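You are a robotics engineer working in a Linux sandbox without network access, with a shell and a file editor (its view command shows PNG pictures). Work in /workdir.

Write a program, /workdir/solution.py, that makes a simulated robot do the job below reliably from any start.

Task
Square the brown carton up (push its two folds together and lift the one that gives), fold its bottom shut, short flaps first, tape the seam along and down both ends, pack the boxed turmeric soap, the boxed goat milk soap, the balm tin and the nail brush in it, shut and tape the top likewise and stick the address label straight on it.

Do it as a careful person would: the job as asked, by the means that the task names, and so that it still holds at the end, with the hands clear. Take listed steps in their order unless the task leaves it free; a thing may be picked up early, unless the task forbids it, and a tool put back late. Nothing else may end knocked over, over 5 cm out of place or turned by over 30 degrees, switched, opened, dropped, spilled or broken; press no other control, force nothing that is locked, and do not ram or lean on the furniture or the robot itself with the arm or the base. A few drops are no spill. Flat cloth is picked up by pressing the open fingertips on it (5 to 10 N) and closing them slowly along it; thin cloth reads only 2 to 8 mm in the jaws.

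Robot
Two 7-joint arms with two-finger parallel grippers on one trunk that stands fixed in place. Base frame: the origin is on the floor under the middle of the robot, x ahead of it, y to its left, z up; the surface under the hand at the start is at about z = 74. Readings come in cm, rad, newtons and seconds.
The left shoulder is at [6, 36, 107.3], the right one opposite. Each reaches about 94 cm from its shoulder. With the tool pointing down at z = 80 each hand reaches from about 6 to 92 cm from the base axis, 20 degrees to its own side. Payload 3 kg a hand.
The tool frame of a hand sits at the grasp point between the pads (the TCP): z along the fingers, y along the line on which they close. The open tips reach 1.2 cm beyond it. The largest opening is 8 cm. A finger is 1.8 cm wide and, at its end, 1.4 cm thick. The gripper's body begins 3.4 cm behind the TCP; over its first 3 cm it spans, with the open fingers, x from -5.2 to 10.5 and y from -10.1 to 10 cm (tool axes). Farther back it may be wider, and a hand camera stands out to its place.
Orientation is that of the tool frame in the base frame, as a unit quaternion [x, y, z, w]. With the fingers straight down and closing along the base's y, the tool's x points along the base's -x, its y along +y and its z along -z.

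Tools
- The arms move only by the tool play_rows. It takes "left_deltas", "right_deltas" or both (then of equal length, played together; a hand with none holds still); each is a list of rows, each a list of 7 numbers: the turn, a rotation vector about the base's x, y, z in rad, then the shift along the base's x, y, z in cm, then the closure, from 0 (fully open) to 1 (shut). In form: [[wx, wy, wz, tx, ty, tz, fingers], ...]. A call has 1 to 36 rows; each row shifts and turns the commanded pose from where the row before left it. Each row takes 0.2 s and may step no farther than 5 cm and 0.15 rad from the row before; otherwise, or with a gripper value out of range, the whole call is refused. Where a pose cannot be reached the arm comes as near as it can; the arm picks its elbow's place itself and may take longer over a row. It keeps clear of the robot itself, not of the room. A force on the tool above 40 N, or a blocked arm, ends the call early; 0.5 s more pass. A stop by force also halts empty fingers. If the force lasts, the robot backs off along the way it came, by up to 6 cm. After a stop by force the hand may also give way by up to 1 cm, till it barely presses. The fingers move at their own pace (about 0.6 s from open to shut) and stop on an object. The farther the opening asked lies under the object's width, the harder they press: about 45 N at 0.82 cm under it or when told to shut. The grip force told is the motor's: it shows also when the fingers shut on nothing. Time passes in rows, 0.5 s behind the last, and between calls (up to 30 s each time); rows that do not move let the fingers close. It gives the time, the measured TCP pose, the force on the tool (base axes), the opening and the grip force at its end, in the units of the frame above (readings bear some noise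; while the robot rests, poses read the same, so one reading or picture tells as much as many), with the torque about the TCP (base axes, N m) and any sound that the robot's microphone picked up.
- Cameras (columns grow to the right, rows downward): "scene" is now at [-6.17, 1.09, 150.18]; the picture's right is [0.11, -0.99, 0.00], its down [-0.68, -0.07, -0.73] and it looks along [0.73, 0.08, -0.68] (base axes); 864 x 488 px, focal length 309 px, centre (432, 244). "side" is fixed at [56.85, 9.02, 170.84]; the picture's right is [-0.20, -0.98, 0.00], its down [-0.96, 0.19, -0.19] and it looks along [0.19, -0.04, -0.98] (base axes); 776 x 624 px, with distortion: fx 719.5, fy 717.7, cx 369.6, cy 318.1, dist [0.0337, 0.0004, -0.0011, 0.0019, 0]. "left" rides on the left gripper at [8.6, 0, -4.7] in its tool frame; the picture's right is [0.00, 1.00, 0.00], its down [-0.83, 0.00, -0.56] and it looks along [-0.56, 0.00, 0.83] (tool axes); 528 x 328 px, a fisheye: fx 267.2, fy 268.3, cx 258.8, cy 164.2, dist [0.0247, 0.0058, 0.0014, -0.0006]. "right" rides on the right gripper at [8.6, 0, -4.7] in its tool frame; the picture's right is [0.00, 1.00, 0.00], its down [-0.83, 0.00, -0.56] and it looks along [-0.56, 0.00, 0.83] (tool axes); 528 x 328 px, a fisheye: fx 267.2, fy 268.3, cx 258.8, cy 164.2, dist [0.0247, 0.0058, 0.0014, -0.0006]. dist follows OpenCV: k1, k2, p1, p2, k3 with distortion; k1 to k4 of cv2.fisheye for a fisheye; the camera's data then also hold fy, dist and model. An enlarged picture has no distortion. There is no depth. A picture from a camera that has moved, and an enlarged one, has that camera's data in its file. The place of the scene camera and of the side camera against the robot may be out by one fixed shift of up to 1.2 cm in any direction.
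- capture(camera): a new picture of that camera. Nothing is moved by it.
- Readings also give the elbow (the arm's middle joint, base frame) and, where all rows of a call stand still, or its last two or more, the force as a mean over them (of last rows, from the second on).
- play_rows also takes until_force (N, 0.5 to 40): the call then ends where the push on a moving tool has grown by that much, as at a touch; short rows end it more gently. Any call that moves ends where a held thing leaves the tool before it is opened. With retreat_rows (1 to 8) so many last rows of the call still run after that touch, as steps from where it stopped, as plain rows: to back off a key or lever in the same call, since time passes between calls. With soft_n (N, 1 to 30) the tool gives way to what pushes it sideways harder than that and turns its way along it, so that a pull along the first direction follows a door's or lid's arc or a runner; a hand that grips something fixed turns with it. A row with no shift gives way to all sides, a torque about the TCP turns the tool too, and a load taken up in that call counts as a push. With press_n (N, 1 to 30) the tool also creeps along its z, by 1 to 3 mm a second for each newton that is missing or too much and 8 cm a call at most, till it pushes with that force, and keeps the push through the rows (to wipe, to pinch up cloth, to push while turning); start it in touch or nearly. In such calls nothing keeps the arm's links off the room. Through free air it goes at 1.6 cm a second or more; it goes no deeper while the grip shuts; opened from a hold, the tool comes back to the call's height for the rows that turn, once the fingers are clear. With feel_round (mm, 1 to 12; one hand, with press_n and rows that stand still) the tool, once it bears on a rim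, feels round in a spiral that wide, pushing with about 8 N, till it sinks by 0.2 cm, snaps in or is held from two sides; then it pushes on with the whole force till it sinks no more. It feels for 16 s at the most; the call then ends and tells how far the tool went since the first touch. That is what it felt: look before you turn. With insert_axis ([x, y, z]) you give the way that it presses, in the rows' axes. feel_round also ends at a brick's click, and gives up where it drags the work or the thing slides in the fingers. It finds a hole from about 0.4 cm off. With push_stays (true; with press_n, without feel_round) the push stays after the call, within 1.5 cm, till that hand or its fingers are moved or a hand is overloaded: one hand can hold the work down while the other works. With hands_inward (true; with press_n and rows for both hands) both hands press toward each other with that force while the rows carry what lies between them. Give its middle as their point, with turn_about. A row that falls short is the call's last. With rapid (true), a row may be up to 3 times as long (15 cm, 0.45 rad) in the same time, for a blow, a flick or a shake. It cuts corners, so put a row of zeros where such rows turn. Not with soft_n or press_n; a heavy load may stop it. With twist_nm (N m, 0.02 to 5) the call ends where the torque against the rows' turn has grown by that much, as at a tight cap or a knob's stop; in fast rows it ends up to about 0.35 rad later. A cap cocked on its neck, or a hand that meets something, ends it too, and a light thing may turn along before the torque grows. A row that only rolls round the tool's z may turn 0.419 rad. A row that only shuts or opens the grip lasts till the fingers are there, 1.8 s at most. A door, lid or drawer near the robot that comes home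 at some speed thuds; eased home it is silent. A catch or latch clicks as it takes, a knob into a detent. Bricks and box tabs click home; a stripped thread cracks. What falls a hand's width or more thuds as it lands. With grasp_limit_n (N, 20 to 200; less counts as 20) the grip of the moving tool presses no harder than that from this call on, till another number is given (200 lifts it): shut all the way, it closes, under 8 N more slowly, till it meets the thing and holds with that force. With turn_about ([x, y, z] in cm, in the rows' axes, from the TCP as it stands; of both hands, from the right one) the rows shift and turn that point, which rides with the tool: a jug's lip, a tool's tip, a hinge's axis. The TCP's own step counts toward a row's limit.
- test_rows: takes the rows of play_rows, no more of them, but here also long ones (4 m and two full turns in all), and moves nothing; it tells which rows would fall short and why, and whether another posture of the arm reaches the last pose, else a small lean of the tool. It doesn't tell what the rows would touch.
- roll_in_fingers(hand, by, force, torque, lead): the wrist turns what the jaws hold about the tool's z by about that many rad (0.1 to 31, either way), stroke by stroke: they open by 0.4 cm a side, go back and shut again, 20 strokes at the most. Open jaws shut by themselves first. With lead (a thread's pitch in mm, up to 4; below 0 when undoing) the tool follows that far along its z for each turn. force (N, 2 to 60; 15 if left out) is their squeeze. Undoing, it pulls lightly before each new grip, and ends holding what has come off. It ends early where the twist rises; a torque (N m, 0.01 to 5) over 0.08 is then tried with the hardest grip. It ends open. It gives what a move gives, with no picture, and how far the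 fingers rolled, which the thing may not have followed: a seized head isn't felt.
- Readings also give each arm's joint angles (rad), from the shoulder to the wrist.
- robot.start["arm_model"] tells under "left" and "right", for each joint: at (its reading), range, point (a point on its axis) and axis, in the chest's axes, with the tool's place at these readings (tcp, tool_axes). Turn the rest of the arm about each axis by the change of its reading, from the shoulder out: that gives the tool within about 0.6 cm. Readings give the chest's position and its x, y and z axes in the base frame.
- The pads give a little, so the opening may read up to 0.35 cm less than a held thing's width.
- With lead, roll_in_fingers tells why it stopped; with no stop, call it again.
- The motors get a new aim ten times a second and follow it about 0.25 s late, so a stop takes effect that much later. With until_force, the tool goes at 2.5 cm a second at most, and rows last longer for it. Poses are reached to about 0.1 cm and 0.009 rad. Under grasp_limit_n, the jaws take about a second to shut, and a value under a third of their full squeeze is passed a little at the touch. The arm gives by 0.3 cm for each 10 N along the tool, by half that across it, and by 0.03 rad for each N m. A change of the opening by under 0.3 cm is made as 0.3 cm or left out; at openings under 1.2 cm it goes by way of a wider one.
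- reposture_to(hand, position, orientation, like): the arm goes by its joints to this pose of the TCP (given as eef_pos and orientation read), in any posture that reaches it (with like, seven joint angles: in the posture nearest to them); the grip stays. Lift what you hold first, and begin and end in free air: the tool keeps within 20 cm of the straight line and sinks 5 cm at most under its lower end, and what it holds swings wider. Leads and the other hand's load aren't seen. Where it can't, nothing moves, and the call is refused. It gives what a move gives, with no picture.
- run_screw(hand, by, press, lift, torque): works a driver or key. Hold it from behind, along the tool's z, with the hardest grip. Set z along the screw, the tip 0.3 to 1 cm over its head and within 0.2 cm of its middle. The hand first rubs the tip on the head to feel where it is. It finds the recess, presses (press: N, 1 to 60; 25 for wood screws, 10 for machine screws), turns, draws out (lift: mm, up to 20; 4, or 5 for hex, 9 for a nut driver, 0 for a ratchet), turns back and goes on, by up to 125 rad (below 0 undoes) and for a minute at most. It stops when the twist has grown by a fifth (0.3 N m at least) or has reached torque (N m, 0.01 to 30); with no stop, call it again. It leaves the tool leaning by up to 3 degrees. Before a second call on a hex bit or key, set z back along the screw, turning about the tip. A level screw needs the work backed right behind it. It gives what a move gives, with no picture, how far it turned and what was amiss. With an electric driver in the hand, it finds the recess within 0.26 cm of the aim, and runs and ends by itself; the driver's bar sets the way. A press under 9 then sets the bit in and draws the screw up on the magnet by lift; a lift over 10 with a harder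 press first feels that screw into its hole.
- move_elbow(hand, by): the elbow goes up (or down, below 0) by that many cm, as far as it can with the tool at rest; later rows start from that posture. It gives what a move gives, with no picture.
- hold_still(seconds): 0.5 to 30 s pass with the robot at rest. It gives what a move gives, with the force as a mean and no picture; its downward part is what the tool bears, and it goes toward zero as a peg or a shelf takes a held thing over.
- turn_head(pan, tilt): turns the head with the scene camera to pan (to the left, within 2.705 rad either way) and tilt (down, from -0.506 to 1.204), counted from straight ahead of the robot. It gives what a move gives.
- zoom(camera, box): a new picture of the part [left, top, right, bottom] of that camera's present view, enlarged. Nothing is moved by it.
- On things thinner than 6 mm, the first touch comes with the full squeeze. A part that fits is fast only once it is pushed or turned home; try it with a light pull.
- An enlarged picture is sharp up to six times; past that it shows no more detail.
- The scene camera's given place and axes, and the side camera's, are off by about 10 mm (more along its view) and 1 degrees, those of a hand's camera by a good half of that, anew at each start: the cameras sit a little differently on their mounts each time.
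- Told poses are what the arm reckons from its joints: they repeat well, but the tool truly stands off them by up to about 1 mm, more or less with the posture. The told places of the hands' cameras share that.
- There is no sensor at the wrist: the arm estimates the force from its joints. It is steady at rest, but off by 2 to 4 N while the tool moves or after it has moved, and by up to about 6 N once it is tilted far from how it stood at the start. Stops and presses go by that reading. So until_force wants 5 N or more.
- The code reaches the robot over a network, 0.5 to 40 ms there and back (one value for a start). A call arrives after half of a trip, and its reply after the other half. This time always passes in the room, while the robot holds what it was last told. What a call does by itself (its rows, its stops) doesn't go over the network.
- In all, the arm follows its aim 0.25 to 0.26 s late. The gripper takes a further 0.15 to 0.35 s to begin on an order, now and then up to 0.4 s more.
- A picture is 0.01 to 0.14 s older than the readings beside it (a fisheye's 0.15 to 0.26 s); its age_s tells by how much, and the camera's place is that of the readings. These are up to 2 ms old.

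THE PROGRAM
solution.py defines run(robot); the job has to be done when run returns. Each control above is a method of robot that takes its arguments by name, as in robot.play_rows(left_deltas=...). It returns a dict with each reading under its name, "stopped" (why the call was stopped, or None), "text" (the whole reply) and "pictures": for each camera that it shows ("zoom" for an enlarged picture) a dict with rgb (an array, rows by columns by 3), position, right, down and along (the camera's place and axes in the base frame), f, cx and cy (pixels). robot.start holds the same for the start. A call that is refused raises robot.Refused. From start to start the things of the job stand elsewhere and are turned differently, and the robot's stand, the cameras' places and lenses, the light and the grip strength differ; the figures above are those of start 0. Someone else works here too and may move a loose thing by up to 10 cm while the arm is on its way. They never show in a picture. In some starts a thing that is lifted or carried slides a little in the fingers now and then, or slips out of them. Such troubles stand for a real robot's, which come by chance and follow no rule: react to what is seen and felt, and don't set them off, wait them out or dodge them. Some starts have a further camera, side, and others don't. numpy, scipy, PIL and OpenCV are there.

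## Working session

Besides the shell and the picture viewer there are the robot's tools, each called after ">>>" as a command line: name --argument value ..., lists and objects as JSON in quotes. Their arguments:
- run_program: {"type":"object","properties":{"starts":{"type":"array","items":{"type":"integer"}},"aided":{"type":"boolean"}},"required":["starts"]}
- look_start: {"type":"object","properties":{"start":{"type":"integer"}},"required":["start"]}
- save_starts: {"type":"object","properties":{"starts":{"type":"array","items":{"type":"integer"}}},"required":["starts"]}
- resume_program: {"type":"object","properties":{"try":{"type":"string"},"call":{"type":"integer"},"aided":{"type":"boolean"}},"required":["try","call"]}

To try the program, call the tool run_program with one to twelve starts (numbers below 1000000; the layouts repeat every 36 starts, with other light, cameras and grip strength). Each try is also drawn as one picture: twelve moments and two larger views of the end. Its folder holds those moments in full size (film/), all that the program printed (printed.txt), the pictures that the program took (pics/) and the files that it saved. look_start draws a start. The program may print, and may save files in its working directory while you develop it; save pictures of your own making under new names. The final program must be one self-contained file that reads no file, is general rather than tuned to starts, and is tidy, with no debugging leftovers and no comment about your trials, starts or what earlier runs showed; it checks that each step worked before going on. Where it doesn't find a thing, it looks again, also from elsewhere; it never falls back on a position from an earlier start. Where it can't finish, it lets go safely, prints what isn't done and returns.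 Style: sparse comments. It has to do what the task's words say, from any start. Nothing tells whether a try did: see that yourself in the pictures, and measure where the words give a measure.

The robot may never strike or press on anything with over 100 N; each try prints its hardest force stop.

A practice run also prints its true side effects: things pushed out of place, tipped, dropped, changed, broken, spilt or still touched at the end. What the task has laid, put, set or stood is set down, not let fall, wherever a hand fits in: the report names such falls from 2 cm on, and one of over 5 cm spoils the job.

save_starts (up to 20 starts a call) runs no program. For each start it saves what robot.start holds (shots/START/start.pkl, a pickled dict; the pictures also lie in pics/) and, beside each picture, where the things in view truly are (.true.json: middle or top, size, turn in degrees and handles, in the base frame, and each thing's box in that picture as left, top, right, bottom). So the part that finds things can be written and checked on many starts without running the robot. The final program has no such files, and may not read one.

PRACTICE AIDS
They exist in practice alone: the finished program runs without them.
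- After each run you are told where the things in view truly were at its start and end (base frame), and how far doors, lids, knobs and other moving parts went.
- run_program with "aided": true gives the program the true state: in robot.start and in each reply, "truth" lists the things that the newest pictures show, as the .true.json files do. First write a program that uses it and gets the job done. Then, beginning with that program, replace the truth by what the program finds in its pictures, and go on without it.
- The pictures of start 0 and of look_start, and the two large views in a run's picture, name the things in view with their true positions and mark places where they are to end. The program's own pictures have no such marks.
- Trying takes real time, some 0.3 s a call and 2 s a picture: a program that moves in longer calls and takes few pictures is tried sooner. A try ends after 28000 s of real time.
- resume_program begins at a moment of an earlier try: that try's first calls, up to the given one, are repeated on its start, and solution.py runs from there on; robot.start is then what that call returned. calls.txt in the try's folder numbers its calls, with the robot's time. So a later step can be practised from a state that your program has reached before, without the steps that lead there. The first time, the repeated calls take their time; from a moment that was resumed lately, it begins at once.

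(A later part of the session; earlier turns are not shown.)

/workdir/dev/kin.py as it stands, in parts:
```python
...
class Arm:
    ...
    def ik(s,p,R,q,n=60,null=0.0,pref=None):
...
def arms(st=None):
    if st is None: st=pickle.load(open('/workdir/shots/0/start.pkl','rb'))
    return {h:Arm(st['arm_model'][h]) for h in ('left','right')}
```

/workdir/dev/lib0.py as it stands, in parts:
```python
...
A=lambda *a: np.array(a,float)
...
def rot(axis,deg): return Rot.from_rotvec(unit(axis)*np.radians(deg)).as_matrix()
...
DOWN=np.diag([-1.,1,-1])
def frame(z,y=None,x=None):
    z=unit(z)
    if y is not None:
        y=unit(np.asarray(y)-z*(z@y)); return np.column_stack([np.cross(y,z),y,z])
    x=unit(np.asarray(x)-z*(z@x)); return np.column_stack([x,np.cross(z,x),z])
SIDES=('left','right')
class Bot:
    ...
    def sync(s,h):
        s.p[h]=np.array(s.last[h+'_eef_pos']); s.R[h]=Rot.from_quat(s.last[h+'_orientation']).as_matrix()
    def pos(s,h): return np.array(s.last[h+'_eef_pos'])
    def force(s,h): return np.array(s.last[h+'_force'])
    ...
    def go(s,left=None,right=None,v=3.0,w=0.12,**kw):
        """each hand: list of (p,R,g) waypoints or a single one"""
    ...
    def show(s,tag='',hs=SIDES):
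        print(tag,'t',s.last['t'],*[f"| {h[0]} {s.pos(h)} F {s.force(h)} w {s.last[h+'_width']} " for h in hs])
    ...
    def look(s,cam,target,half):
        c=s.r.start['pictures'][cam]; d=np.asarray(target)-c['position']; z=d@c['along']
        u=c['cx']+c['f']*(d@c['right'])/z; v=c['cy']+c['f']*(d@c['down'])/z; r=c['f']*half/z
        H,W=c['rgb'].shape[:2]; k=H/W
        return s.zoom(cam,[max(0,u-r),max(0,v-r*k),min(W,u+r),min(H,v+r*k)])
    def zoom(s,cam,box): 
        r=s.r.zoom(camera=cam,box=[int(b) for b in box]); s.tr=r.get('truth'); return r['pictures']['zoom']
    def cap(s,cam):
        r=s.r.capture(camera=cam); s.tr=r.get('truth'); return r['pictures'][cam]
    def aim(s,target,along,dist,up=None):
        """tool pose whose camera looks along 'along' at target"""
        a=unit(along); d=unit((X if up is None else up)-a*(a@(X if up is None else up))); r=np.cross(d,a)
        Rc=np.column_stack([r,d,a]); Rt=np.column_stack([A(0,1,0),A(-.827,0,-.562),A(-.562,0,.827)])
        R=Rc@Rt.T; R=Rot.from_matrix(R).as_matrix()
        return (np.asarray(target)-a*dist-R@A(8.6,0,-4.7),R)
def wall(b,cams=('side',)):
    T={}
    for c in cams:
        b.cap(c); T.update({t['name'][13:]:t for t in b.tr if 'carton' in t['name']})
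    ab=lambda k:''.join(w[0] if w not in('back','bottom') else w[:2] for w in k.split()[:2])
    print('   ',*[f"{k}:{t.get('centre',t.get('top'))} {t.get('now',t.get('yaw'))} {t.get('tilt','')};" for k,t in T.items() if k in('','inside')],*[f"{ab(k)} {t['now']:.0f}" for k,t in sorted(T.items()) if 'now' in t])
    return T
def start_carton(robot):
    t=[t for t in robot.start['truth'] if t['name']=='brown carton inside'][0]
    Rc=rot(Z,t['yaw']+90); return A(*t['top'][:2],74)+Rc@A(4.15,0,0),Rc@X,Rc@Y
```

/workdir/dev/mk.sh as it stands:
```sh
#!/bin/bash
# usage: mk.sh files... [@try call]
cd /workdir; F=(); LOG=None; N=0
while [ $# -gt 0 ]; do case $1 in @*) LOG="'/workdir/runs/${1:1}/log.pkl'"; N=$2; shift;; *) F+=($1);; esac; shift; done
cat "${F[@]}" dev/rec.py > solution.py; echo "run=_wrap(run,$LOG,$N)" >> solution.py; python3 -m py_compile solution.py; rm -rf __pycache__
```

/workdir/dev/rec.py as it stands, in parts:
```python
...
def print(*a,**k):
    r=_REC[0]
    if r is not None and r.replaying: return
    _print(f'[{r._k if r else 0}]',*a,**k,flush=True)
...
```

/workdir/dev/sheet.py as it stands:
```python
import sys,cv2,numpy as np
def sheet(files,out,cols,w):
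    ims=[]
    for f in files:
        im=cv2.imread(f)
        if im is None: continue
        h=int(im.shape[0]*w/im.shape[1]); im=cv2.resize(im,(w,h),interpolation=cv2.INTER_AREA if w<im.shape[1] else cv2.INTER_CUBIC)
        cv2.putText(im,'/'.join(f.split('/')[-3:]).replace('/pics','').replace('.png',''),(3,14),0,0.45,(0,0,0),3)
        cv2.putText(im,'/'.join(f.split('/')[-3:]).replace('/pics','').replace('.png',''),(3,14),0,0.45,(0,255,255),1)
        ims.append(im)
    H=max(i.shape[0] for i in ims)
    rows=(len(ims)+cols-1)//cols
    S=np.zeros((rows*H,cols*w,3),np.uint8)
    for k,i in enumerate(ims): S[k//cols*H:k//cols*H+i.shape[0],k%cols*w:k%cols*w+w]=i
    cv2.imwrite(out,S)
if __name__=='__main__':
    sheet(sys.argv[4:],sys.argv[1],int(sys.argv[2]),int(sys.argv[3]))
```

>>> resume_program --try "009_start14" --call 4 --aided true

```text
start 14: the program ran to its end; ended at 23 s after 19 calls; force stops 1, the hardest at 54 N; side effects: none; picture: runs/010_start14/film.png
truly, at the start (base frame, cm): brown carton middle [67.8, 3.6, 74.2], turned -92.0 degrees; boxed turmeric soap middle [62.0, 23.9, 75.8], turned -90.0 degrees; brown carton inside top [63.6, 3.8, 81.8], turned -92.0 degrees; boxed goat milk soap middle [62.5, 35.9, 75.8], turned -85.0 degrees; balm tin middle [71.9, 22.9, 75.8], turned -93.0 degrees; nail brush middle [72.9, 34.9, 75.9], turned -99.0 degrees; address label middle [85.3, 23.3, 81.5], turned -112.0 degrees; goods mat middle [67.4, 29.6, 74.2], turned -93.0 degrees; brown carton left bottom flap middle [59.7, 7.4, 74.8], turned to 0.0 degrees (shut 90.0, open 0.0); brown carton back bottom flap middle [58.7, -11.1, 75.1], turned to 0.0 degrees (shut 90.0, open 0.0); brown carton front bottom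 flap middle [59.2, 3.9, 74.2], turned to 0.0 degrees (shut 90.0, open 0.0); brown carton left wall middle [67.9, 7.1, 74.8], turned to 2.0 degrees (shut 90.0, open 0.0); brown carton back wall middle [67.3, -11.4, 75.1], turned to 178.0 degrees (shut 90.0, open 0.0)
truly, at the end (base frame, cm): brown carton middle [67.8, 3.6, 74.2], turned -92.0 degrees; boxed turmeric soap middle [62.0, 23.9, 75.8], turned -90.0 degrees; brown carton inside top [63.6, 3.8, 81.8], turned -92.0 degrees; boxed goat milk soap middle [62.5, 35.9, 75.8], turned -85.0 degrees; balm tin middle [71.9, 22.9, 75.8], turned -93.0 degrees; nail brush middle [72.9, 34.9, 75.9], turned -99.0 degrees; address label middle [85.3, 23.3, 81.5], turned -112.0 degrees; brown carton left wall middle [67.9, 7.1, 74.8], turned to 2.0 degrees (shut 90.0, open 0.0); brown carton left bottom flap middle [59.7, 7.4, 74.8], turned to 0.0 degrees (shut 90.0, open 0.0); brown carton left top flap middle [76.2, 6.9, 74.8], turned to 0.0 degrees (shut 90.0, open 0.0); brown carton back wall middle [67.3, -11.4, 75.1], turned to 178.0 degrees (shut 90.0, open 0.0); goods mat middle [67.4, 29.6, 74.2], turned -93.0 degrees; brown carton front bottom flap middle [59.2, 3.9, 74.2], turned to 0.0 degrees (shut 90.0, open 0.0); brown carton front top flap middle [76.4, 3.3, 74.2], turned to 0.0 degrees (shut 90.0, open 0.0); brown carton right bottom flap middle [59.0, -14.6, 74.4], turned to -0.0 degrees (shut 90.0, open 0.0); brown carton back bottom flap middle [58.7, -11.1, 75.1], turned to 0.0 degrees (shut 90.0, open 0.0)
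truly, parts that move: brown carton left bottom flap turns from 90 (shut) to 0 (open) degrees: 0 at the start, 0 to 0 on the way, 0 at the end; brown carton back bottom flap turns from 90 (shut) to 0 (open) degrees: 0 at the start, 0 to 0 on the way, 0 at the end; brown carton front bottom flap turns from 90 (shut) to 0 (open) degrees: 0 at the start, 0 to 0 on the way, 0 at the end; brown carton left wall turns from 90 (shut) to 0 (open) degrees: 2 at the start, 2 to 2 on the way, 2 at the end; brown carton back wall turns from 90 (shut) to 0 (open) degrees: 178 at the start, 178 to 178 on the way, 178 at the end; brown carton left top flap turns from 90 (shut) to 0 (open) degrees: 0 at the start, 0 to 0 on the way, 0 at the end; brown carton back top flap turns from 90 (shut) to 0 (open) degrees: 0 at the start, 0 to 0 on the way, 0 at the end; brown carton front top flap turns from 90 (shut) to 0 (open) degrees: 0 at the start, 0 to 0 on the way, 0 at the end
[4]     :[67.8, 3.6, 74.2] -92.0 0; inside:[63.6, 3.8, 81.8] -92.0 ; babo 0 bat 0 baw 178 fbo 0 ft 0 lbo 0 lt 0 lw 2
[5]  t 9.2 | l [68.19 15.68 75.71] F [0.3 0.6 0.2] w 4.8  | r [ 66.72 -24.33  75.74] F [-4.4  1.1  7.4] w 4.84 
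[6]    >> stopped in row 4 (right hand): the force on the tool changed by as much as was asked; the commanded pose now lies on the row's line, as far along as the tool got
[6]  t 10.4 | l [68.2  15.68 75.7 ] F [ 0.4 -0.5  0.6] w 4.8  | r [ 66.7  -24.33  75.74] F [-2.3  1.2  1.1] w 4.82 
[7]  t 11.1 | l [68.2  15.67 75.7 ] F [ 0.3 -0.2  0.4] w 4.8  | r [ 66.71 -24.22  75.7 ] F [-1.4  1.  -0.4] w 4.8 
[8]     :[67.8, 3.6, 74.2] -92.0 0; inside:[63.6, 3.8, 81.8] -92.0 ; babo 0 bat 0 baw 178 fbo 0 ft 0 lbo 0 lt 0 lw 2
[9]  t 11.8 | l [68.2  15.67 75.69] F [ 0.5 -0.1  0.6] w 4.8  | r [ 66.75 -24.1   75.73] F [-0.8  0.1 -0.5] w 4.8 
[10]     :[67.8, 3.6, 74.2] -92.0 0; inside:[63.6, 3.8, 81.8] -92.0 ; babo 0 bat 0 baw 178 fbo 0 ft 0 lbo 0 lt 0 lw 2
[11] 2 t 12.8 | l [68.2  15.67 75.69] F [0.3 0.  0.4] w 4.8  | r [ 66.74 -24.07  76.22] F [-1.5  0.8 -2.1] w 4.8 
[12]     :[67.8, 3.6, 74.2] -92.0 0; inside:[63.6, 3.8, 81.8] -92.0 ; babo 0 bat 0 baw 178 fbo 0 ft 0 lbo 0 lt 0 lw 2
[13] 5 t 13.9 | l [68.2  15.67 75.7 ] F [ 0.2 -0.1  0.4] w 4.8  | r [ 66.71 -23.99  77.01] F [-1.3 -0.3 -1.7] w 4.8 
[14]     :[67.8, 3.6, 74.2] -92.0 0; inside:[63.6, 3.8, 81.8] -92.0 ; babo 0 bat 0 baw 178 fbo 0 ft 0 lbo 0 lt 0 lw 2
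[15] 10 t 15.4 | l [68.2  15.67 75.7 ] F [ 0.4 -0.5  0.5] w 4.8  | r [ 66.72 -23.79  78.32] F [-1.5  0.8 -0.7] w 4.8 
[16]     :[67.8, 3.6, 74.2] -92.0 0; inside:[63.6, 3.8, 81.8] -92.0 ; babo 0 bat 0 baw 178 fbo 0 ft 0 lbo 0 lt 0 lw 2
[17] 20 t 17.8 | l [68.2  15.67 75.7 ] F [ 0.3 -0.2  0.5] w 4.8  | r [ 66.78 -23.1   80.84] F [-1.5  0.3 -1.1] w 4.8 
[18]     :[67.8, 3.6, 74.2] -92.0 0; inside:[63.6, 3.8, 81.8] -92.0 ; babo 0 bat 0 baw 178 fbo 0 ft 0 lbo 0 lt 0 lw 2
[19] 30 t 20.1 | l [68.21 15.68 75.69] F [-0.1  0.1  0.7] w 4.8  | r [ 66.74 -21.87  83.19] F [-1.3 -0.3 -1.4] w 4.8 
[20]     :[67.8, 3.6, 74.2] -92.0 0; inside:[63.6, 3.8, 81.8] -92.0 ; babo 0 bat 0 baw 178 fbo 0 ft 0 lbo 0 lt 0 lw 2
[21] 45 t 23.4 | l [68.2  15.67 75.7 ] F [-0.1  0.2  0.9] w 4.8  | r [ 66.87 -19.44  86.28] F [-0.6  0.8 -2.2] w 4.8 
[22]     :[67.8, 3.6, 74.2] -92.0 0; inside:[63.6, 3.8, 81.8] -92.0 ; babo 0 bat 0 baw 178 fbo 0 ft 0 lbo 0 lt 0 lw 2
```

```bash
cd /workdir; cat > dev/e.py <<'E'
def run(robot):
    b=Bot(robot)
    C,ex,ey=start_carton(robot)
    M=C-7.5*ey+Z*2.3
    b.go(right=(M+8*Z,frame(-Z,y=ey),0.0),left=(A(58,25,100),DOWN))
    b.go(right=(M+.6*Z,),v=1.5)
    b.go(right=(M-.5*Z,),v=.2,until_force=5); b.show()
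    C=A(64,1,74); M=C-7.5*Y; M[2]=b.p['right'][2]
    b.go(right=(M,DOWN),v=1,w=.04,press_n=5); b.show()
    b.go(right=(M+8*Z,)); T=wall(b)
    t=T['inside']; Rc=rot(Z,t['yaw']+90); C,ex,ey=A(*t['top'][:2],74)+Rc@A(4.15,0,0),Rc@X,Rc@Y
    L0=C+11*ey; Pv=C-11*ey
    RL=rot(ex,-10)@frame(-Z,x=-ey); RR=frame(-Z,x=ey)
    g=0.4
    pl=L0+ey*2.0+Z*1.5; pr=Pv-ey*(15+1.8)+Z*1.45
    b.go(left=(pl+10*Z,RL,g),right=(pr+10*Z,RR,g))
    b.go(left=[(pl+Z,),(pl+.3*Z,),(pl,)],right=[(pr+Z,),(pr+.3*Z,),(pr,)],v=1.5); b.show()
    b.go(left=(pl-1.0*ey,),v=.3); b.show()
    b.go(right=(pr+2*ey,),v=.2,until_force=7); b.show()
    b.go(right=(b.p['right']+.1*ey,),v=.2); b.show(); wall(b)
    b.go(right=(b.p['right']+.1*ey,),v=.2); b.show(); wall(b)
    p0=b.p['right'].copy()
    for th in (2,5,10,20,30,45):
        t=np.radians(th)
        b.go(right=(p0+ey*15*(np.cos(.035)-np.cos(t+.035))+Z*15*np.sin(t),),v=.3); b.show(th); wall(b)
    b.look('scene',C+5*Z-8*ey,30)
E
sed -i "s/ if k in('','inside')\]/ if k==('' if '' in T else 'inside')]/" dev/lib0.py
dev/mk.sh dev/lib0.py dev/e.py
```

```text
(no output)
```

>>> run_program --starts '[26]' --aided true

```text
start 26: the program ran to its end; ended at 31 s after 27 calls; force stops 0; side effects: none; picture: runs/011_start26/film.png
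truly, at the start (base frame, cm): brown carton middle [68.6, -0.9, 74.2], turned -103.0 degrees; boxed turmeric soap middle [62.9, 23.7, 75.8], turned -96.0 degrees; brown carton inside top [64.5, 0.1, 81.8], turned -103.0 degrees; boxed goat milk soap middle [64.6, 35.6, 75.8], turned -91.0 degrees; balm tin middle [72.7, 21.8, 75.8], turned -98.0 degrees; nail brush middle [74.8, 33.6, 75.9], turned -104.0 degrees; address label middle [88.2, 23.1, 81.5], turned -93.0 degrees; brown carton back bottom flap middle [56.7, -13.5, 75.1], turned to 0.0 degrees (shut 90.0, open 0.0); brown carton front bottom flap middle [60.2, 1.1, 74.2], turned to 0.0 degrees (shut 90.0, open 0.0); brown carton right bottom flap middle [56.3, -17.0, 74.4], turned to -0.0 degrees (shut 90.0, open 0.0); brown carton left bottom flap middle [61.4, 4.4, 74.8], turned to 0.0 degrees (shut 90.0, open 0.0); brown carton back wall middle [65.1, -15.5, 75.1], turned to 178.0 degrees (shut 90.0, open 0.0); brown carton left wall middle [69.4, 2.5, 74.8], turned to 2.0 degrees (shut 90.0, open 0.0); brown carton back top flap middle [73.5, -17.5, 75.1], turned to 0.0 degrees (shut 90.0, open 0.0); goods mat middle [68.9, 28.9, 74.2], turned -98.0 degrees; brown carton front top flap middle [77.0, -2.9, 74.2], turned to 0.0 degrees (shut 90.0, open 0.0)
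truly, at the end (base frame, cm): brown carton middle [66.9, 0.0, 74.2], turned -103.0 degrees; boxed turmeric soap middle [62.9, 23.7, 75.8], turned -96.0 degrees; brown carton inside top [62.8, 0.9, 81.8], turned -103.0 degrees; boxed goat milk soap middle [64.6, 35.6, 75.8], turned -91.0 degrees; balm tin middle [72.7, 21.8, 75.8], turned -98.0 degrees; nail brush middle [74.8, 33.6, 75.9], turned -104.0 degrees; address label middle [88.2, 23.1, 81.5], turned -93.0 degrees; brown carton left wall middle [67.7, 3.4, 74.8], turned to 2.0 degrees (shut 90.0, open 0.0); brown carton left bottom flap middle [59.7, 5.2, 74.8], turned to 0.0 degrees (shut 90.0, open 0.0); brown carton left top flap middle [75.8, 1.6, 74.8], turned to 0.0 degrees (shut 90.0, open 0.0); brown carton back wall middle [63.6, -14.6, 75.1], turned to 178.0 degrees (shut 90.0, open 0.0); brown carton right bottom flap middle [54.8, -16.3, 74.4], turned to -0.0 degrees (shut 90.0, open 0.0); brown carton front bottom flap middle [58.5, 1.9, 74.2], turned to 0.0 degrees (shut 90.0, open 0.0); brown carton front top flap middle [75.4, -1.9, 74.2], turned to 0.0 degrees (shut 90.0, open 0.0); brown carton back bottom flap middle [55.2, -12.7, 75.1], turned to 0.0 degrees (shut 90.0, open 0.0); brown carton back top flap middle [72.1, -16.6, 75.1], turned to 0.0 degrees (shut 90.0, open 0.0)
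truly, parts that move: brown carton back bottom flap turns from 90 (shut) to 0 (open) degrees: 0 at the start, 0 to 0 on the way, 0 at the end; brown carton front bottom flap turns from 90 (shut) to 0 (open) degrees: 0 at the start, 0 to 0 on the way, 0 at the end; brown carton right bottom flap turns from 90 (shut) to 0 (open) degrees: -0 at the start, -0 to -0 on the way, -0 at the end; brown carton left bottom flap turns from 90 (shut) to 0 (open) degrees: 0 at the start, 0 to 0 on the way, 0 at the end; brown carton back wall turns from 90 (shut) to 0 (open) degrees: 178 at the start, 178 to 178 on the way, 178 at the end; brown carton left wall turns from 90 (shut) to 0 (open) degrees: 2 at the start, 2 to 2 on the way, 2 at the end; brown carton back top flap turns from 90 (shut) to 0 (open) degrees: 0 at the start, 0 to 0 on the way, 0 at the end; brown carton front top flap turns from 90 (shut) to 0 (open) degrees: 0 at the start, 0 to 0 on the way, 0 at the end
92  24.98 100.02] F [-1.5 -0.3 -2.3] w 8.0  | r [66.84 -8.15 76.5 ] F [-0.8  0.7  1. ] w 8.0 
[4]  t 7.3 | l [ 57.92  24.99 100.02] F [-1.8  1.1 -1.6] w 8.0  | r [64.06 -6.49 76.5 ] F [ 2.1 -0.4  2.8] w 8.0 
[6]     :[67.0, 0.1, 74.2] -103.0 0; babo 0 bat 0 baw 178 fbo 0 ft 0 lbo 0 lt 0 lw 2 rbo -0
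[8]  t 14.2 | l [69.74 12.71 75.49] F [-1.5  1.8  0.7] w 4.8  | r [ 60.67 -27.05  75.29] F [-1.3  0.8  1. ] w 4.8 
[9]  t 15.6 | l [69.54 11.76 75.46] F [ 0.   1.8 -0.3] w 4.8  | r [ 60.66 -27.05  75.29] F [-0.3  1.   0.8] w 4.78 
[10]    >> stopped in row 3 (right hand): the force on the tool changed by as much as was asked; the commanded pose now lies on the row's line, as far along as the tool got
[10]  t 16.8 | l [69.55 11.79 75.47] F [-0.2  1.7 -0.3] w 4.8  | r [ 60.69 -26.83  75.27] F [ 0.4  0.3 -0.1] w 4.8 
[11]  t 17.6 | l [69.55 11.78 75.47] F [-0.2  1.8 -0.4] w 4.8  | r [ 60.7  -26.84  75.27] F [ 0.5 -2.1  2.4] w 4.78 
[12]     :[66.9, 0.0, 74.2] -103.0 0; babo 0 bat 0 baw 178 fbo 0 ft 0 lbo 0 lt 0 lw 2 rbo -0
[13]  t 18.4 | l [69.54 11.77 75.47] F [-0.2  1.8 -0.4] w 4.8  | r [ 60.76 -26.71  75.26] F [-1.2 -2.3  2.3] w 4.8 
[14]     :[66.9, 0.0, 74.2] -103.0 0; babo 0 bat 0 baw 178 fbo 0 ft 0 lbo 0 lt 0 lw 2 rbo -0
[15] 2 t 19.4 | l [69.55 11.78 75.46] F [-0.2  1.8 -0.4] w 4.8  | r [ 60.73 -26.63  75.76] F [ 0.2  0.5 -0.5] w 4.8 
[16]     :[66.9, 0.0, 74.2] -103.0 0; babo 0 bat 0 baw 178 fbo 0 ft 0 lbo 0 lt 0 lw 2 rbo -0
[17] 5 t 20.6 | l [69.55 11.78 75.46] F [-0.2  1.8 -0.3] w 4.8  | r [ 60.78 -26.55  76.49] F [-0.1  1.6  0.4] w 4.8 
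[18]     :[66.9, 0.0, 74.2] -103.0 0; babo 0 bat 0 baw 178 fbo 0 ft 0 lbo 0 lt 0 lw 2 rbo -0
[19] 10 t 22.2 | l [69.55 11.78 75.46] F [-0.2  1.9 -0.3] w 4.8  | r [ 60.78 -26.39  77.8 ] F [0.6 1.5 1.2] w 4.8 
[20]     :[66.9, 0.0, 74.2] -103.0 0; babo 0 bat 0 baw 178 fbo 0 ft 0 lbo 0 lt 0 lw 2 rbo -0
[21] 20 t 24.6 | l [69.55 11.78 75.46] F [-0.2  1.8 -0.4] w 4.8  | r [ 61.06 -25.69  80.32] F [ 1.2 -0.1 -0.5] w 4.8 
[22]     :[66.9, 0.0, 74.2] -103.0 0; babo 0 bat 0 baw 178 fbo 0 ft 0 lbo 0 lt 0 lw 2 rbo -0
[23] 30 t 27.0 | l [69.55 11.78 75.46] F [-0.2  1.8 -0.4] w 4.8  | r [ 61.25 -24.43  82.66] F [-0.6 -0.1 -0.9] w 4.8 
[24]     :[66.9, 0.0, 74.2] -103.0 0; babo 0 bat 0 baw 178 fbo 0 ft 0 lbo 0 lt 0 lw 2 rbo -0
[25] 45 t 30.4 | l [69.55 11.78 75.46] F [-0.2  1.8 -0.4] w 4.8  | r [ 61.83 -22.16  85.75] F [-0.7  0.6  0.2] w 4.8 
[26]     :[66.9, 0.0, 74.2] -103.0 0; babo 0 bat 0 baw 178 fbo 0 ft 0 lbo 0 lt 0 lw 2 rbo -0
```

```bash
cd /workdir; python3 - <<'E'
s=open('dev/e.py').read()
i=s.index("    b.go(right=(pr+2*ey,)")
s=s[:i]+'''    b.go(right=(pr+.4*Z,)); b.sync('right'); pr[2]=75.55
    b.go(right=(pr,)); b.show()
    for k in range(5):
        b.go(right=(pr+(.4+.2*k)*ey,),v=.2); b.show(hs=SIDES)
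    wall(b)
    p0=b.p['right'].copy()
    for th in (2,5,10,20,30,45):
        t=np.radians(th)
        b.go(right=(p0+ey*15*(np.cos(.035)-np.cos(t+.035))+Z*15*np.sin(t),),v=.3); b.show(th); wall(b)
    b.look('scene',C+5*Z-8*ey,30)
'''
open('dev/e.py','w').write(s)
E
dev/mk.sh dev/lib0.py dev/e.py @011_start26 9
```

```text
(no output)
```

>>> resume_program --try "011_start26" --call 9 --aided true

```text
start 26: the program ran to its end; ended at 34 s after 21 calls; force stops 0; side effects: order carton right is still touched; order carton left is still touched; picture: runs/012_start26/film.png
truly, at the start (base frame, cm): brown carton middle [68.6, -0.9, 74.2], turned -103.0 degrees; boxed turmeric soap middle [62.9, 23.7, 75.8], turned -96.0 degrees; brown carton inside top [64.5, 0.1, 81.8], turned -103.0 degrees; boxed goat milk soap middle [64.6, 35.6, 75.8], turned -91.0 degrees; balm tin middle [72.7, 21.8, 75.8], turned -98.0 degrees; nail brush middle [74.8, 33.6, 75.9], turned -104.0 degrees; address label middle [88.2, 23.1, 81.5], turned -93.0 degrees; brown carton back bottom flap middle [56.7, -13.5, 75.1], turned to 0.0 degrees (shut 90.0, open 0.0); brown carton front bottom flap middle [60.2, 1.1, 74.2], turned to 0.0 degrees (shut 90.0, open 0.0); brown carton right bottom flap middle [56.3, -17.0, 74.4], turned to -0.0 degrees (shut 90.0, open 0.0); brown carton left bottom flap middle [61.4, 4.4, 74.8], turned to 0.0 degrees (shut 90.0, open 0.0); brown carton back wall middle [65.1, -15.5, 75.1], turned to 178.0 degrees (shut 90.0, open 0.0); brown carton left wall middle [69.4, 2.5, 74.8], turned to 2.0 degrees (shut 90.0, open 0.0); brown carton back top flap middle [73.5, -17.5, 75.1], turned to 0.0 degrees (shut 90.0,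 open 0.0); goods mat middle [68.9, 28.9, 74.2], turned -98.0 degrees; brown carton front top flap middle [77.0, -2.9, 74.2], turned to 0.0 degrees (shut 90.0, open 0.0)
truly, at the end (base frame, cm): brown carton middle [67.6, 2.2, 77.4], turned -103.0 degrees; boxed turmeric soap middle [62.9, 23.7, 75.8], turned -96.0 degrees; brown carton inside top [64.0, 5.3, 84.7], turned -103.0 degrees; boxed goat milk soap middle [64.6, 35.6, 75.8], turned -91.0 degrees; balm tin middle [72.7, 21.8, 75.8], turned -98.0 degrees; nail brush middle [74.8, 33.6, 75.9], turned -104.0 degrees; address label middle [88.2, 23.1, 81.5], turned -93.0 degrees; brown carton left wall middle [68.4, 5.6, 77.0], turned to 2.1 degrees (shut 90.0, open 0.0); brown carton left bottom flap middle [60.3, 7.4, 77.0], turned to 0.0 degrees (shut 90.0, open 0.0); brown carton left top flap middle [76.4, 3.8, 77.0], turned to 0.0 degrees (shut 90.0, open 0.0); brown carton right bottom flap middle [55.7, -13.2, 83.0], turned to -0.0 degrees (shut 90.0, open 0.0); brown carton back wall middle [64.6, -11.6, 82.6], turned to 178.0 degrees (shut 90.0, open 0.0); brown carton front bottom flap middle [59.2, 4.0, 77.4], turned to 0.0 degrees (shut 90.0, open 0.0); brown carton front top flap middle [76.0, 0.3, 77.4], turned to 0.0 degrees (shut 90.0, open 0.0); brown carton back bottom flap middle [56.1, -9.7, 82.6], turned to 0.0 degrees (shut 90.0, open 0.0); brown carton back top flap middle [73.0, -13.4, 82.6], turned to 0.0 degrees (shut 90.0, open 0.0)
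truly, parts that move: brown carton back bottom flap turns from 90 (shut) to 0 (open) degrees: 0 at the start, 0 to 0 on the way, 0 at the end; brown carton front bottom flap turns from 90 (shut) to 0 (open) degrees: 0 at the start, 0 to 0 on the way, 0 at the end; brown carton right bottom flap turns from 90 (shut) to 0 (open) degrees: -0 at the start, -0 to -0 on the way, -0 at the end; brown carton left bottom flap turns from 90 (shut) to 0 (open) degrees: 0 at the start, 0 to 0 on the way, 0 at the end; brown carton back wall turns from 90 (shut) to 0 (open) degrees: 178 at the start, 178 to 178 on the way, 178 at the end; brown carton left wall turns from 90 (shut) to 0 (open) degrees: 2 at the start, 2 to 2.1 on the way, 2.1 at the end; brown carton back top flap turns from 90 (shut) to 0 (open) degrees: 0 at the start, 0 to 0 on the way, 0 at the end; brown carton front top flap turns from 90 (shut) to 0 (open) degrees: 0 at the start, 0 to 0 on the way, 0 at the end
[9]  t 15.6 | l [69.54 11.76 75.46] F [ 0.   1.8 -0.3] w 4.8  | r [ 60.66 -27.05  75.29] F [-0.3  1.   0.8] w 4.78 
[11]  t 17.1 | l [69.55 11.77 75.45] F [ 0.   1.8 -0.3] w 4.8  | r [ 60.76 -27.01  75.57] F [-0.3  0.5 -1. ] w 4.8 
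[12]  t 18.2 | l [69.55 11.77 75.45] F [ 0.   1.8 -0.3] w 4.8  | r [ 60.8  -26.59  75.59] F [-1.3  0.5 -0.8] w 4.8 
[13]  t 19.2 | l [69.55 11.77 75.46] F [ 0.   1.7 -0.4] w 4.8  | r [ 60.88 -26.44  75.58] F [-0.2  0.4 -1.2] w 4.8 
[14]  t 20.1 | l [69.55 11.78 75.45] F [ 0.   1.8 -0.3] w 4.8  | r [ 60.82 -26.25  75.54] F [ 1.   1.3 -1.5] w 4.8 
[15]  t 20.9 | l [69.55 11.84 75.47] F [-0.2  3.5 -0.9] w 4.8  | r [ 60.88 -26.07  75.56] F [-0.8 -1.2 -0.8] w 4.8 
[16]  t 21.8 | l [69.6  11.9  75.48] F [ 0.   5.  -1.3] w 4.8  | r [ 60.94 -26.    75.54] F [-1.7 -3.1 -0.6] w 4.8 
[17]     :[67.0, 0.2, 74.2] -103.0 0; babo 0 bat 0 baw 178 fbo 0 ft 0 lbo 0 lt 0 lw 2 rbo -0
[18] 2 t 22.9 | l [69.61 11.9  75.44] F [ 0.   5.1 -2.4] w 4.8  | r [ 60.98 -26.    76.05] F [-2.2 -3.9 -1.1] w 4.8 
[19]     :[67.0, 0.2, 74.3] -103.0 1; babo 0 bat 0 baw 178 fbo 0 ft 0 lbo 0 lt 0 lw 2 rbo -0
[20] 5 t 24.1 | l [69.62 11.95 75.44] F [ 0.3  6.2 -2.5] w 4.8  | r [ 60.95 -25.94  76.77] F [-2.1 -4.9 -1.1] w 4.8 
[21]     :[67.0, 0.2, 74.5] -103.0 2; babo 0 bat 0 baw 178 fbo 0 ft 0 lbo 0 lt 0 lw 2 rbo -0
[22] 10 t 25.7 | l [69.62 12.02 75.43] F [ 0.5  6.6 -2. ] w 4.8  | r [ 61.01 -25.76  78.09] F [-1.9 -6.2 -0.3] w 4.8 
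[23]     :[67.0, 0.3, 74.9] -103.0 4; babo 0 bat 0 baw 178 fbo 0 ft 0 lbo 0 lt 0 lw 2 rbo -0
[24] 20 t 28.1 | l [69.7  12.26 75.45] F [ 1.  10.7 -0.6] w 4.8  | r [ 61.14 -25.25  80.67] F [-3.8 -8.   1.5] w 4.8 
[25]     :[67.1, 0.6, 75.7] -103.0 8; babo 0 bat 0 baw 178 fbo 0 ft 0 lbo 0 lt 0 lw 2 rbo -0
[26] 30 t 30.5 | l [69.81 12.67 75.41] F [ 2.7 18.3 -2.7] w 4.8  | r [ 61.39 -24.43  83.01] F [ -4.7 -17.3   4.3] w 4.8 
[27]     :[67.3, 1.1, 76.4] -103.0 12; babo 0 bat 0 baw 178 fbo 0 ft 0 lbo 0 lt 0 lw 2 rbo -0
[28] 45 t 33.9 | l [70.04 13.49 75.42] F [ 4.8 30.2 -2.9] w 4.8  | r [ 61.96 -22.77  86.39] F [ -8.7 -33.1   9.8] w 4.8 
[29]     :[67.6, 2.2, 77.4] -103.0 17; babo 0 bat 0 baw 178 fbo 0 ft 0 lbo 0 lt 0 lw 2 rbo -0
```

```bash
cd /workdir; python3 - <<'E'
s=open('dev/e.py').read()
i=s.index("    p0=b.p['right'].copy()")
s=s[:i]+'''    b.zoom('left',[160,170,360,328]); b.zoom('right',[160,170,360,328])
    for k in range(9):
        b.go(right=(b.p['right']+.3*ey+.02*Z,),v=.2); b.show(hs=SIDES); wall(b)
    b.zoom('left',[160,170,360,328]); b.zoom('right',[160,170,360,328])
    b.look('scene',C+5*Z-8*ey,30)
'''
open('dev/e.py','w').write(s)
E
dev/mk.sh dev/lib0.py dev/e.py @012_start26 17; cat runs/012_start26/calls.txt | tr '\n' ';'
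```

```text
1 2.4 s play_rows;2 3.9 s play_rows;3 5.6 s play_rows;4 7.3 s play_rows;5 8.5 s play_rows;6 8.5 s capture;7 12.1 s play_rows;8 14.2 s play_rows;9 15.6 s play_rows;10 16.3 s play_rows;11 17.1 s play_rows;12 18.2 s play_rows;13 19.2 s play_rows;14 20.1 s play_rows;15 20.9 s play_rows;16 21.8 s play_rows;17 21.9 s capture;18 22.9 s play_rows;19 22.9 s capture;20 24.1 s play_rows;21 24.1 s capture;22 25.7 s play_rows;23 25.7 s capture;24 28.1 s play_rows;25 28.1 s capture;26 30.5 s play_rows;27 30.5 s capture;28 33.9 s play_rows;29 33.9 s capture;30 34.0 s zoom;
```

>>> resume_program --try "012_start26" --call 17 --aided true

```text
start 26: the program ran to its end; ended at 31 s after 23 calls; force stops 0; side effects: order carton right is still touched; order carton back is still touched; order carton left is still touched; picture: runs/013_start26/film.png
truly, at the start (base frame, cm): brown carton middle [68.6, -0.9, 74.2], turned -103.0 degrees; boxed turmeric soap middle [62.9, 23.7, 75.8], turned -96.0 degrees; brown carton inside top [64.5, 0.1, 81.8], turned -103.0 degrees; boxed goat milk soap middle [64.6, 35.6, 75.8], turned -91.0 degrees; balm tin middle [72.7, 21.8, 75.8], turned -98.0 degrees; nail brush middle [74.8, 33.6, 75.9], turned -104.0 degrees; address label middle [88.2, 23.1, 81.5], turned -93.0 degrees; brown carton back bottom flap middle [56.7, -13.5, 75.1], turned to 0.0 degrees (shut 90.0, open 0.0); brown carton front bottom flap middle [60.2, 1.1, 74.2], turned to 0.0 degrees (shut 90.0, open 0.0); brown carton right bottom flap middle [56.3, -17.0, 74.4], turned to -0.0 degrees (shut 90.0, open 0.0); brown carton left bottom flap middle [61.4, 4.4, 74.8], turned to 0.0 degrees (shut 90.0, open 0.0); brown carton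 back wall middle [65.1, -15.5, 75.1], turned to 178.0 degrees (shut 90.0, open 0.0); brown carton left wall middle [69.4, 2.5, 74.8], turned to 2.0 degrees (shut 90.0, open 0.0); brown carton back top flap middle [73.5, -17.5, 75.1], turned to 0.0 degrees (shut 90.0, open 0.0); goods mat middle [68.9, 28.9, 74.2], turned -98.0 degrees; brown carton front top flap middle [77.0, -2.9, 74.2], turned to 0.0 degrees (shut 90.0, open 0.0)
truly, at the end (base frame, cm): brown carton middle [67.4, 1.7, 74.2], turned -103.0 degrees; boxed turmeric soap middle [62.9, 23.7, 75.8], turned -96.0 degrees; brown carton inside top [63.3, 2.6, 81.9], turned -103.0 degrees; boxed goat milk soap middle [64.6, 35.6, 75.8], turned -91.0 degrees; balm tin middle [72.7, 21.8, 75.8], turned -98.0 degrees; nail brush middle [74.8, 33.6, 75.9], turned -104.0 degrees; address label middle [88.2, 23.1, 81.5], turned -93.0 degrees; brown carton left wall middle [68.2, 5.1, 74.8], turned to 2.0 degrees (shut 90.0, open 0.0); brown carton right bottom flap middle [55.3, -14.5, 74.4], turned to -0.0 degrees (shut 90.0, open 0.0); brown carton left bottom flap middle [60.2, 7.0, 74.8], turned to 0.0 degrees (shut 90.0, open 0.0); brown carton left top flap middle [76.3, 3.3, 74.8], turned to 0.0 degrees (shut 90.0, open 0.0); brown carton back wall middle [64.1, -12.9, 75.1], turned to 178.0 degrees (shut 90.0, open 0.0); brown carton back bottom flap middle [55.7, -11.0, 75.1], turned to 0.0 degrees (shut 90.0, open 0.0); brown carton back top flap middle [72.5, -14.9, 75.1], turned to 0.0 degrees (shut 90.0, open 0.0); brown carton front bottom flap middle [59.0, 3.6, 74.2], turned to 0.0 degrees (shut 90.0, open 0.0); brown carton front top flap middle [75.9, -0.2, 74.2], turned to 0.0 degrees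 (shut 90.0, open 0.0)
truly, parts that move: brown carton back bottom flap turns from 90 (shut) to 0 (open) degrees: 0 at the start, 0 to 0 on the way, 0 at the end; brown carton front bottom flap turns from 90 (shut) to 0 (open) degrees: 0 at the start, 0 to 0 on the way, 0 at the end; brown carton right bottom flap turns from 90 (shut) to 0 (open) degrees: -0 at the start, -0 to -0 on the way, -0 at the end; brown carton left bottom flap turns from 90 (shut) to 0 (open) degrees: 0 at the start, 0 to 0 on the way, 0 at the end; brown carton back wall turns from 90 (shut) to 0 (open) degrees: 178 at the start, 178 to 178 on the way, 178 at the end; brown carton left wall turns from 90 (shut) to 0 (open) degrees: 2 at the start, 2 to 2 on the way, 2 at the end; brown carton back top flap turns from 90 (shut) to 0 (open) degrees: 0 at the start, 0 to 0 on the way, 0 at the end; brown carton front top flap turns from 90 (shut) to 0 (open) degrees: 0 at the start, 0 to 0 on the way, 0 at the end
[17]     :[67.0, 0.2, 74.2] -103.0 0; babo 0 bat 0 baw 178 fbo 0 ft 0 lbo 0 lt 0 lw 2 rbo -0
[20]  t 23.0 | l [69.65 12.05 75.52] F [1.6 6.8 0.3] w 4.8  | r [ 61.01 -25.85  75.52] F [-3.1 -5.8  0.1] w 4.8 
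[21]     inside:[62.9, 1.2, 81.9] -103.0 ; babo 0 bat 0 baw 178 fbo 0 ft 0 lbo 0 lt 0 lw 2 rbo -0
[22]  t 24.0 | l [69.7  12.19 75.52] F [1.6 7.6 0.3] w 4.8  | r [ 60.99 -25.7   75.5 ] F [-3.1 -8.6  0.5] w 4.8 
[23]     inside:[63.0, 1.4, 81.9] -103.0 ; babo 0 bat 0 baw 178 fbo 0 ft 0 lbo 0 lt 0 lw 2 rbo -0
[24]  t 25.0 | l [69.74 12.36 75.48] F [ 2.1 11.9 -1.1] w 4.8  | r [ 61.03 -25.51  75.53] F [ -4.  -11.6   0. ] w 4.8 
[25]     inside:[63.0, 1.6, 81.9] -103.0 ; babo 0 bat 0 baw 178 fbo 0 ft 0 lbo 0 lt 0 lw 2 rbo -0
[26]  t 26.0 | l [69.79 12.51 75.48] F [ 2.3 14.3 -0.3] w 4.8  | r [ 61.08 -25.34  75.54] F [ -4.8 -14.3   0.3] w 4.8 
[27]     inside:[63.1, 1.7, 81.9] -103.0 ; babo 0 bat 0 baw 178 fbo 0 ft 0 lbo 0 lt 0 lw 2 rbo -0
[28]  t 27.0 | l [69.85 12.69 75.5 ] F [ 2.8 16.9  0.1] w 4.8  | r [ 61.14 -25.17  75.54] F [ -5.8 -16.5   0.4] w 4.8 
[29]     inside:[63.1, 1.9, 81.9] -103.0 ; babo 0 bat 0 baw 178 fbo 0 ft 0 lbo 0 lt 0 lw 2 rbo -0
[30]  t 28.0 | l [69.89 12.84 75.51] F [ 2.5 20.4  1.7] w 4.8  | r [ 61.2  -24.99  75.55] F [ -6.6 -19.4   1.4] w 4.8 
[31]     inside:[63.2, 2.1, 81.9] -103.0 ; babo 0 bat 0 baw 178 fbo 0 ft 0 lbo 0 lt 0 lw 2 rbo -0
[32]  t 29.0 | l [69.95 13.02 75.48] F [ 3.7 24.   1.1] w 4.8  | r [ 61.23 -24.8   75.57] F [ -7.8 -22.1   1.5] w 4.8 
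[33]     inside:[63.2, 2.3, 81.9] -103.0 ; babo 0 bat 0 baw 178 fbo 0 ft 0 lbo 0 lt 0 lw 2 rbo -0
[34]  t 30.0 | l [69.98 13.21 75.49] F [ 5.6 26.8 -2. ] w 4.8  | r [ 61.27 -24.63  75.58] F [ -6.9 -24.    0.5] w 4.8 
[35]     inside:[63.3, 2.5, 81.9] -103.0 ; babo 0 bat 0 baw 178 fbo 0 ft 0 lbo 0 lt 0 lw 2 rbo -0
[36]  t 31.0 | l [70.03 13.35 75.48] F [ 4.8 28.1 -0.6] w 4.8  | r [ 61.34 -24.46  75.58] F [ -7.8 -27.1   1.1] w 4.8 
[37]     inside:[63.3, 2.6, 81.9] -103.0 ; babo 0 bat 0 baw 178 fbo 0 ft 0 lbo 0 lt 0 lw 2 rbo -0
```

```bash
cd /workdir; python3 dev/sheet.py dev/s.png 3 528 $(ls runs/013_start26/pics/*zoom.png | tail -3)
```

```text
(no output)
```

View /workdir/dev/s.png

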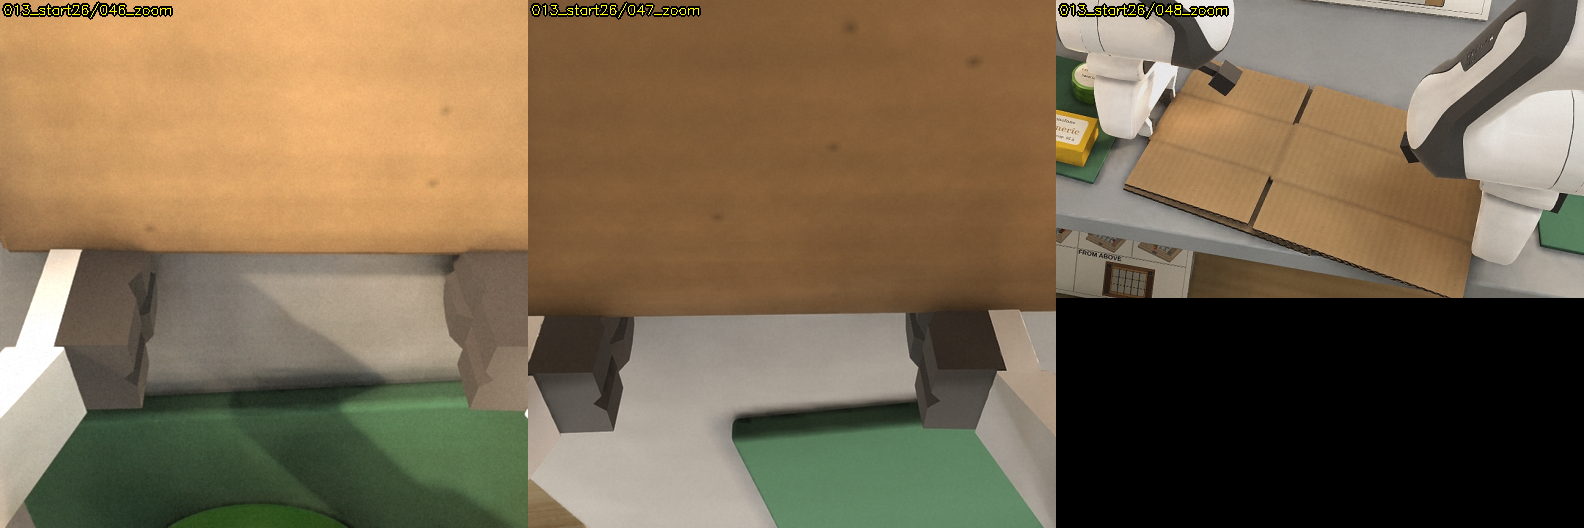

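```bash
cd /workdir; cat > dev/e2.py <<'E'
def run(robot):
    b=Bot(robot)
    C,ex,ey=start_carton(robot)
    L0=C+11*ey+.4*Z; R0=C-26*ey+.9*Z
    # hands upside: camera low in front of the table
    def view(h,T,al,d):
        p,R=b.aim(T,al,d,up=Z); print(p,R[:,2]); b.go(**{h:[(p+A(-3,0,14),R),(p,R)]}); b.show(); b.zoom(h,[259-28,164-28,259+28,164+28])
    view('left',L0-4.8*ex,ex-.25*ey-.12*Z,27)
    view('right',R0-4.8*ex,ex+.25*ey-.12*Z,27)
    b.zoom('right',[259-100,164-60,259+160,164+60])
E
dev/mk.sh dev/lib0.py dev/e2.py
```

```text
(no output)
```

```bash
cd /workdir; python3 - <<'E'
import sys; sys.path.insert(0,'dev')
exec(open('dev/lib0.py').read())
from kin import *
ar=arms()
b=Bot.__new__(Bot)
for h,T,al in (('left',A(63,14,74.4),A(1,-.25,-.12)),('right',A(62,-22,75),A(1,.25,-.12))):
  for up in (Z,-Z,Y,-Y):
    p,R=b.aim(T,al,22,up=up); q,e=ar[h].ik(p,R,ar[h].at,200); print(h,up,p,R[:,2],q,round(e,2))
E
```

```text
left [0. 0. 1.] [50.71 17.07 80.38] [ 0.73 -0.18 -0.65] [ 1.16  0.77 -0.64  2.72  0.   -0.58  0.59] 22.3
left [-0. -0. -1.] [49.7  17.32 71.49] [ 0.86 -0.22  0.46] [-0.14  1.39  0.28  2.22  2.54  2.35 -0.56] 0.0
left [0. 1. 0.] [51.27 21.54 75.81] [ 0.66 -0.74 -0.08] [ 0.13  0.74 -0.13  2.5   2.34  1.62 -1.49] 0.01
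left [-0. -1. -0.] [49.13 12.86 76.06] [ 0.93  0.35 -0.11] [ 0.37  0.83  0.45  2.35 -2.11  1.73  1.35] 0.0
right [0. 0. 1.] [ 49.71 -25.07  80.98] [ 0.73  0.18 -0.65] [ 0.26  0.57 -0.02  2.86 -0.   -0.58  0.01] 29.05
right [-0. -0. -1.] [ 48.7  -25.32  72.09] [0.86 0.22 0.46] [-0.33  1.36  0.19  2.29  2.32  2.33 -0.56] 0.0
right [0. 1. 0.] [ 48.13 -20.86  76.66] [ 0.93 -0.35 -0.11] [ 0.74  0.69  0.01  2.51 -2.04  1.49  1.57] 0.0
right [-0. -1. -0.] [ 50.27 -29.54  76.41] [ 0.66  0.74 -0.08] [-0.14  0.72 -0.11  2.5   2.07  1.59 -1.51] 0.0
```

```bash
cd /workdir; python3 - <<'E'
s=open('dev/e.py').read()
i=s.index("    b.go(right=(pr+2*ey,)") if "pr+2*ey" in s else s.index("    b.go(right=(pr+.4*Z,))")
s=s[:i]+'''    b.go(right=(pr+1*Z,)); b.sync('right')
    def th():
        b.cap('side'); T={t['name'][13:]:t for t in b.tr if 'carton' in t['name']}
        t=T['inside']; w=T.get('left wall'); tl=lambda h:round(np.degrees(np.arcsin(Rot.from_quat(b.last[h+'_orientation']).as_matrix()[:,2]@ey)),1)
        print('  th',w and w['now'],'F',round(b.force('left')@ey),'z',b.pos('left')[2],b.pos('right')[2],'tilt',tl('left'),tl('right'),t['top'])
        return A(*t['top'][:2],74)+Rc@A(4.15,0,0), w['now']
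    for tl,zl,tr,zr,who in ((8,74.0,15,74.4,'right'),(8,74.0,15,74.7,'left'),(3,74.0,3,74.1,'left'),(20,74.0,30,74.7,'right')):
        print('variant',tl,zl,tr,zr,who)
        C,_=th()
        RL=rot(ex,-tl)@frame(-Z,x=-ey); RR=rot(ex,tr)@frame(-Z,x=ey)
        el=C+11*ey; el[2]=zl+1.8*np.sin(np.radians(tl))+.03; er=C-26*ey; er[2]=zr
        pl=el-RL@A(.9,0,1.2); pr=er-RR@A(.9,0,1.2)
        b.go(left=[(pl+.5*ey+.5*Z,RL),(pl+.5*ey,)],right=[(pr-.5*ey+.5*Z,RR),(pr-.5*ey,)],v=1)
        b.go(left=(pl-1.3*ey,),right=(pr+1.3*ey,),v=.3); th()
        b.go(**{who:(b.p[who]+1.5*Z,)},v=.3); _,a=th()
        b.go(left=(b.p['left']-.3*ey,),right=(b.p['right']+.3*ey,),v=.3); _,a=th()
        if a>4: break
        b.go(**{who:(b.p[who]-1.5*Z,)},v=.5)
        b.go(left=(pl+.5*ey,),right=(pr-.5*ey,),v=1)
'''
open('dev/e.py','w').write(s)
E
dev/mk.sh dev/lib0.py dev/e.py @011_start26 9
```

```text
(no output)
```

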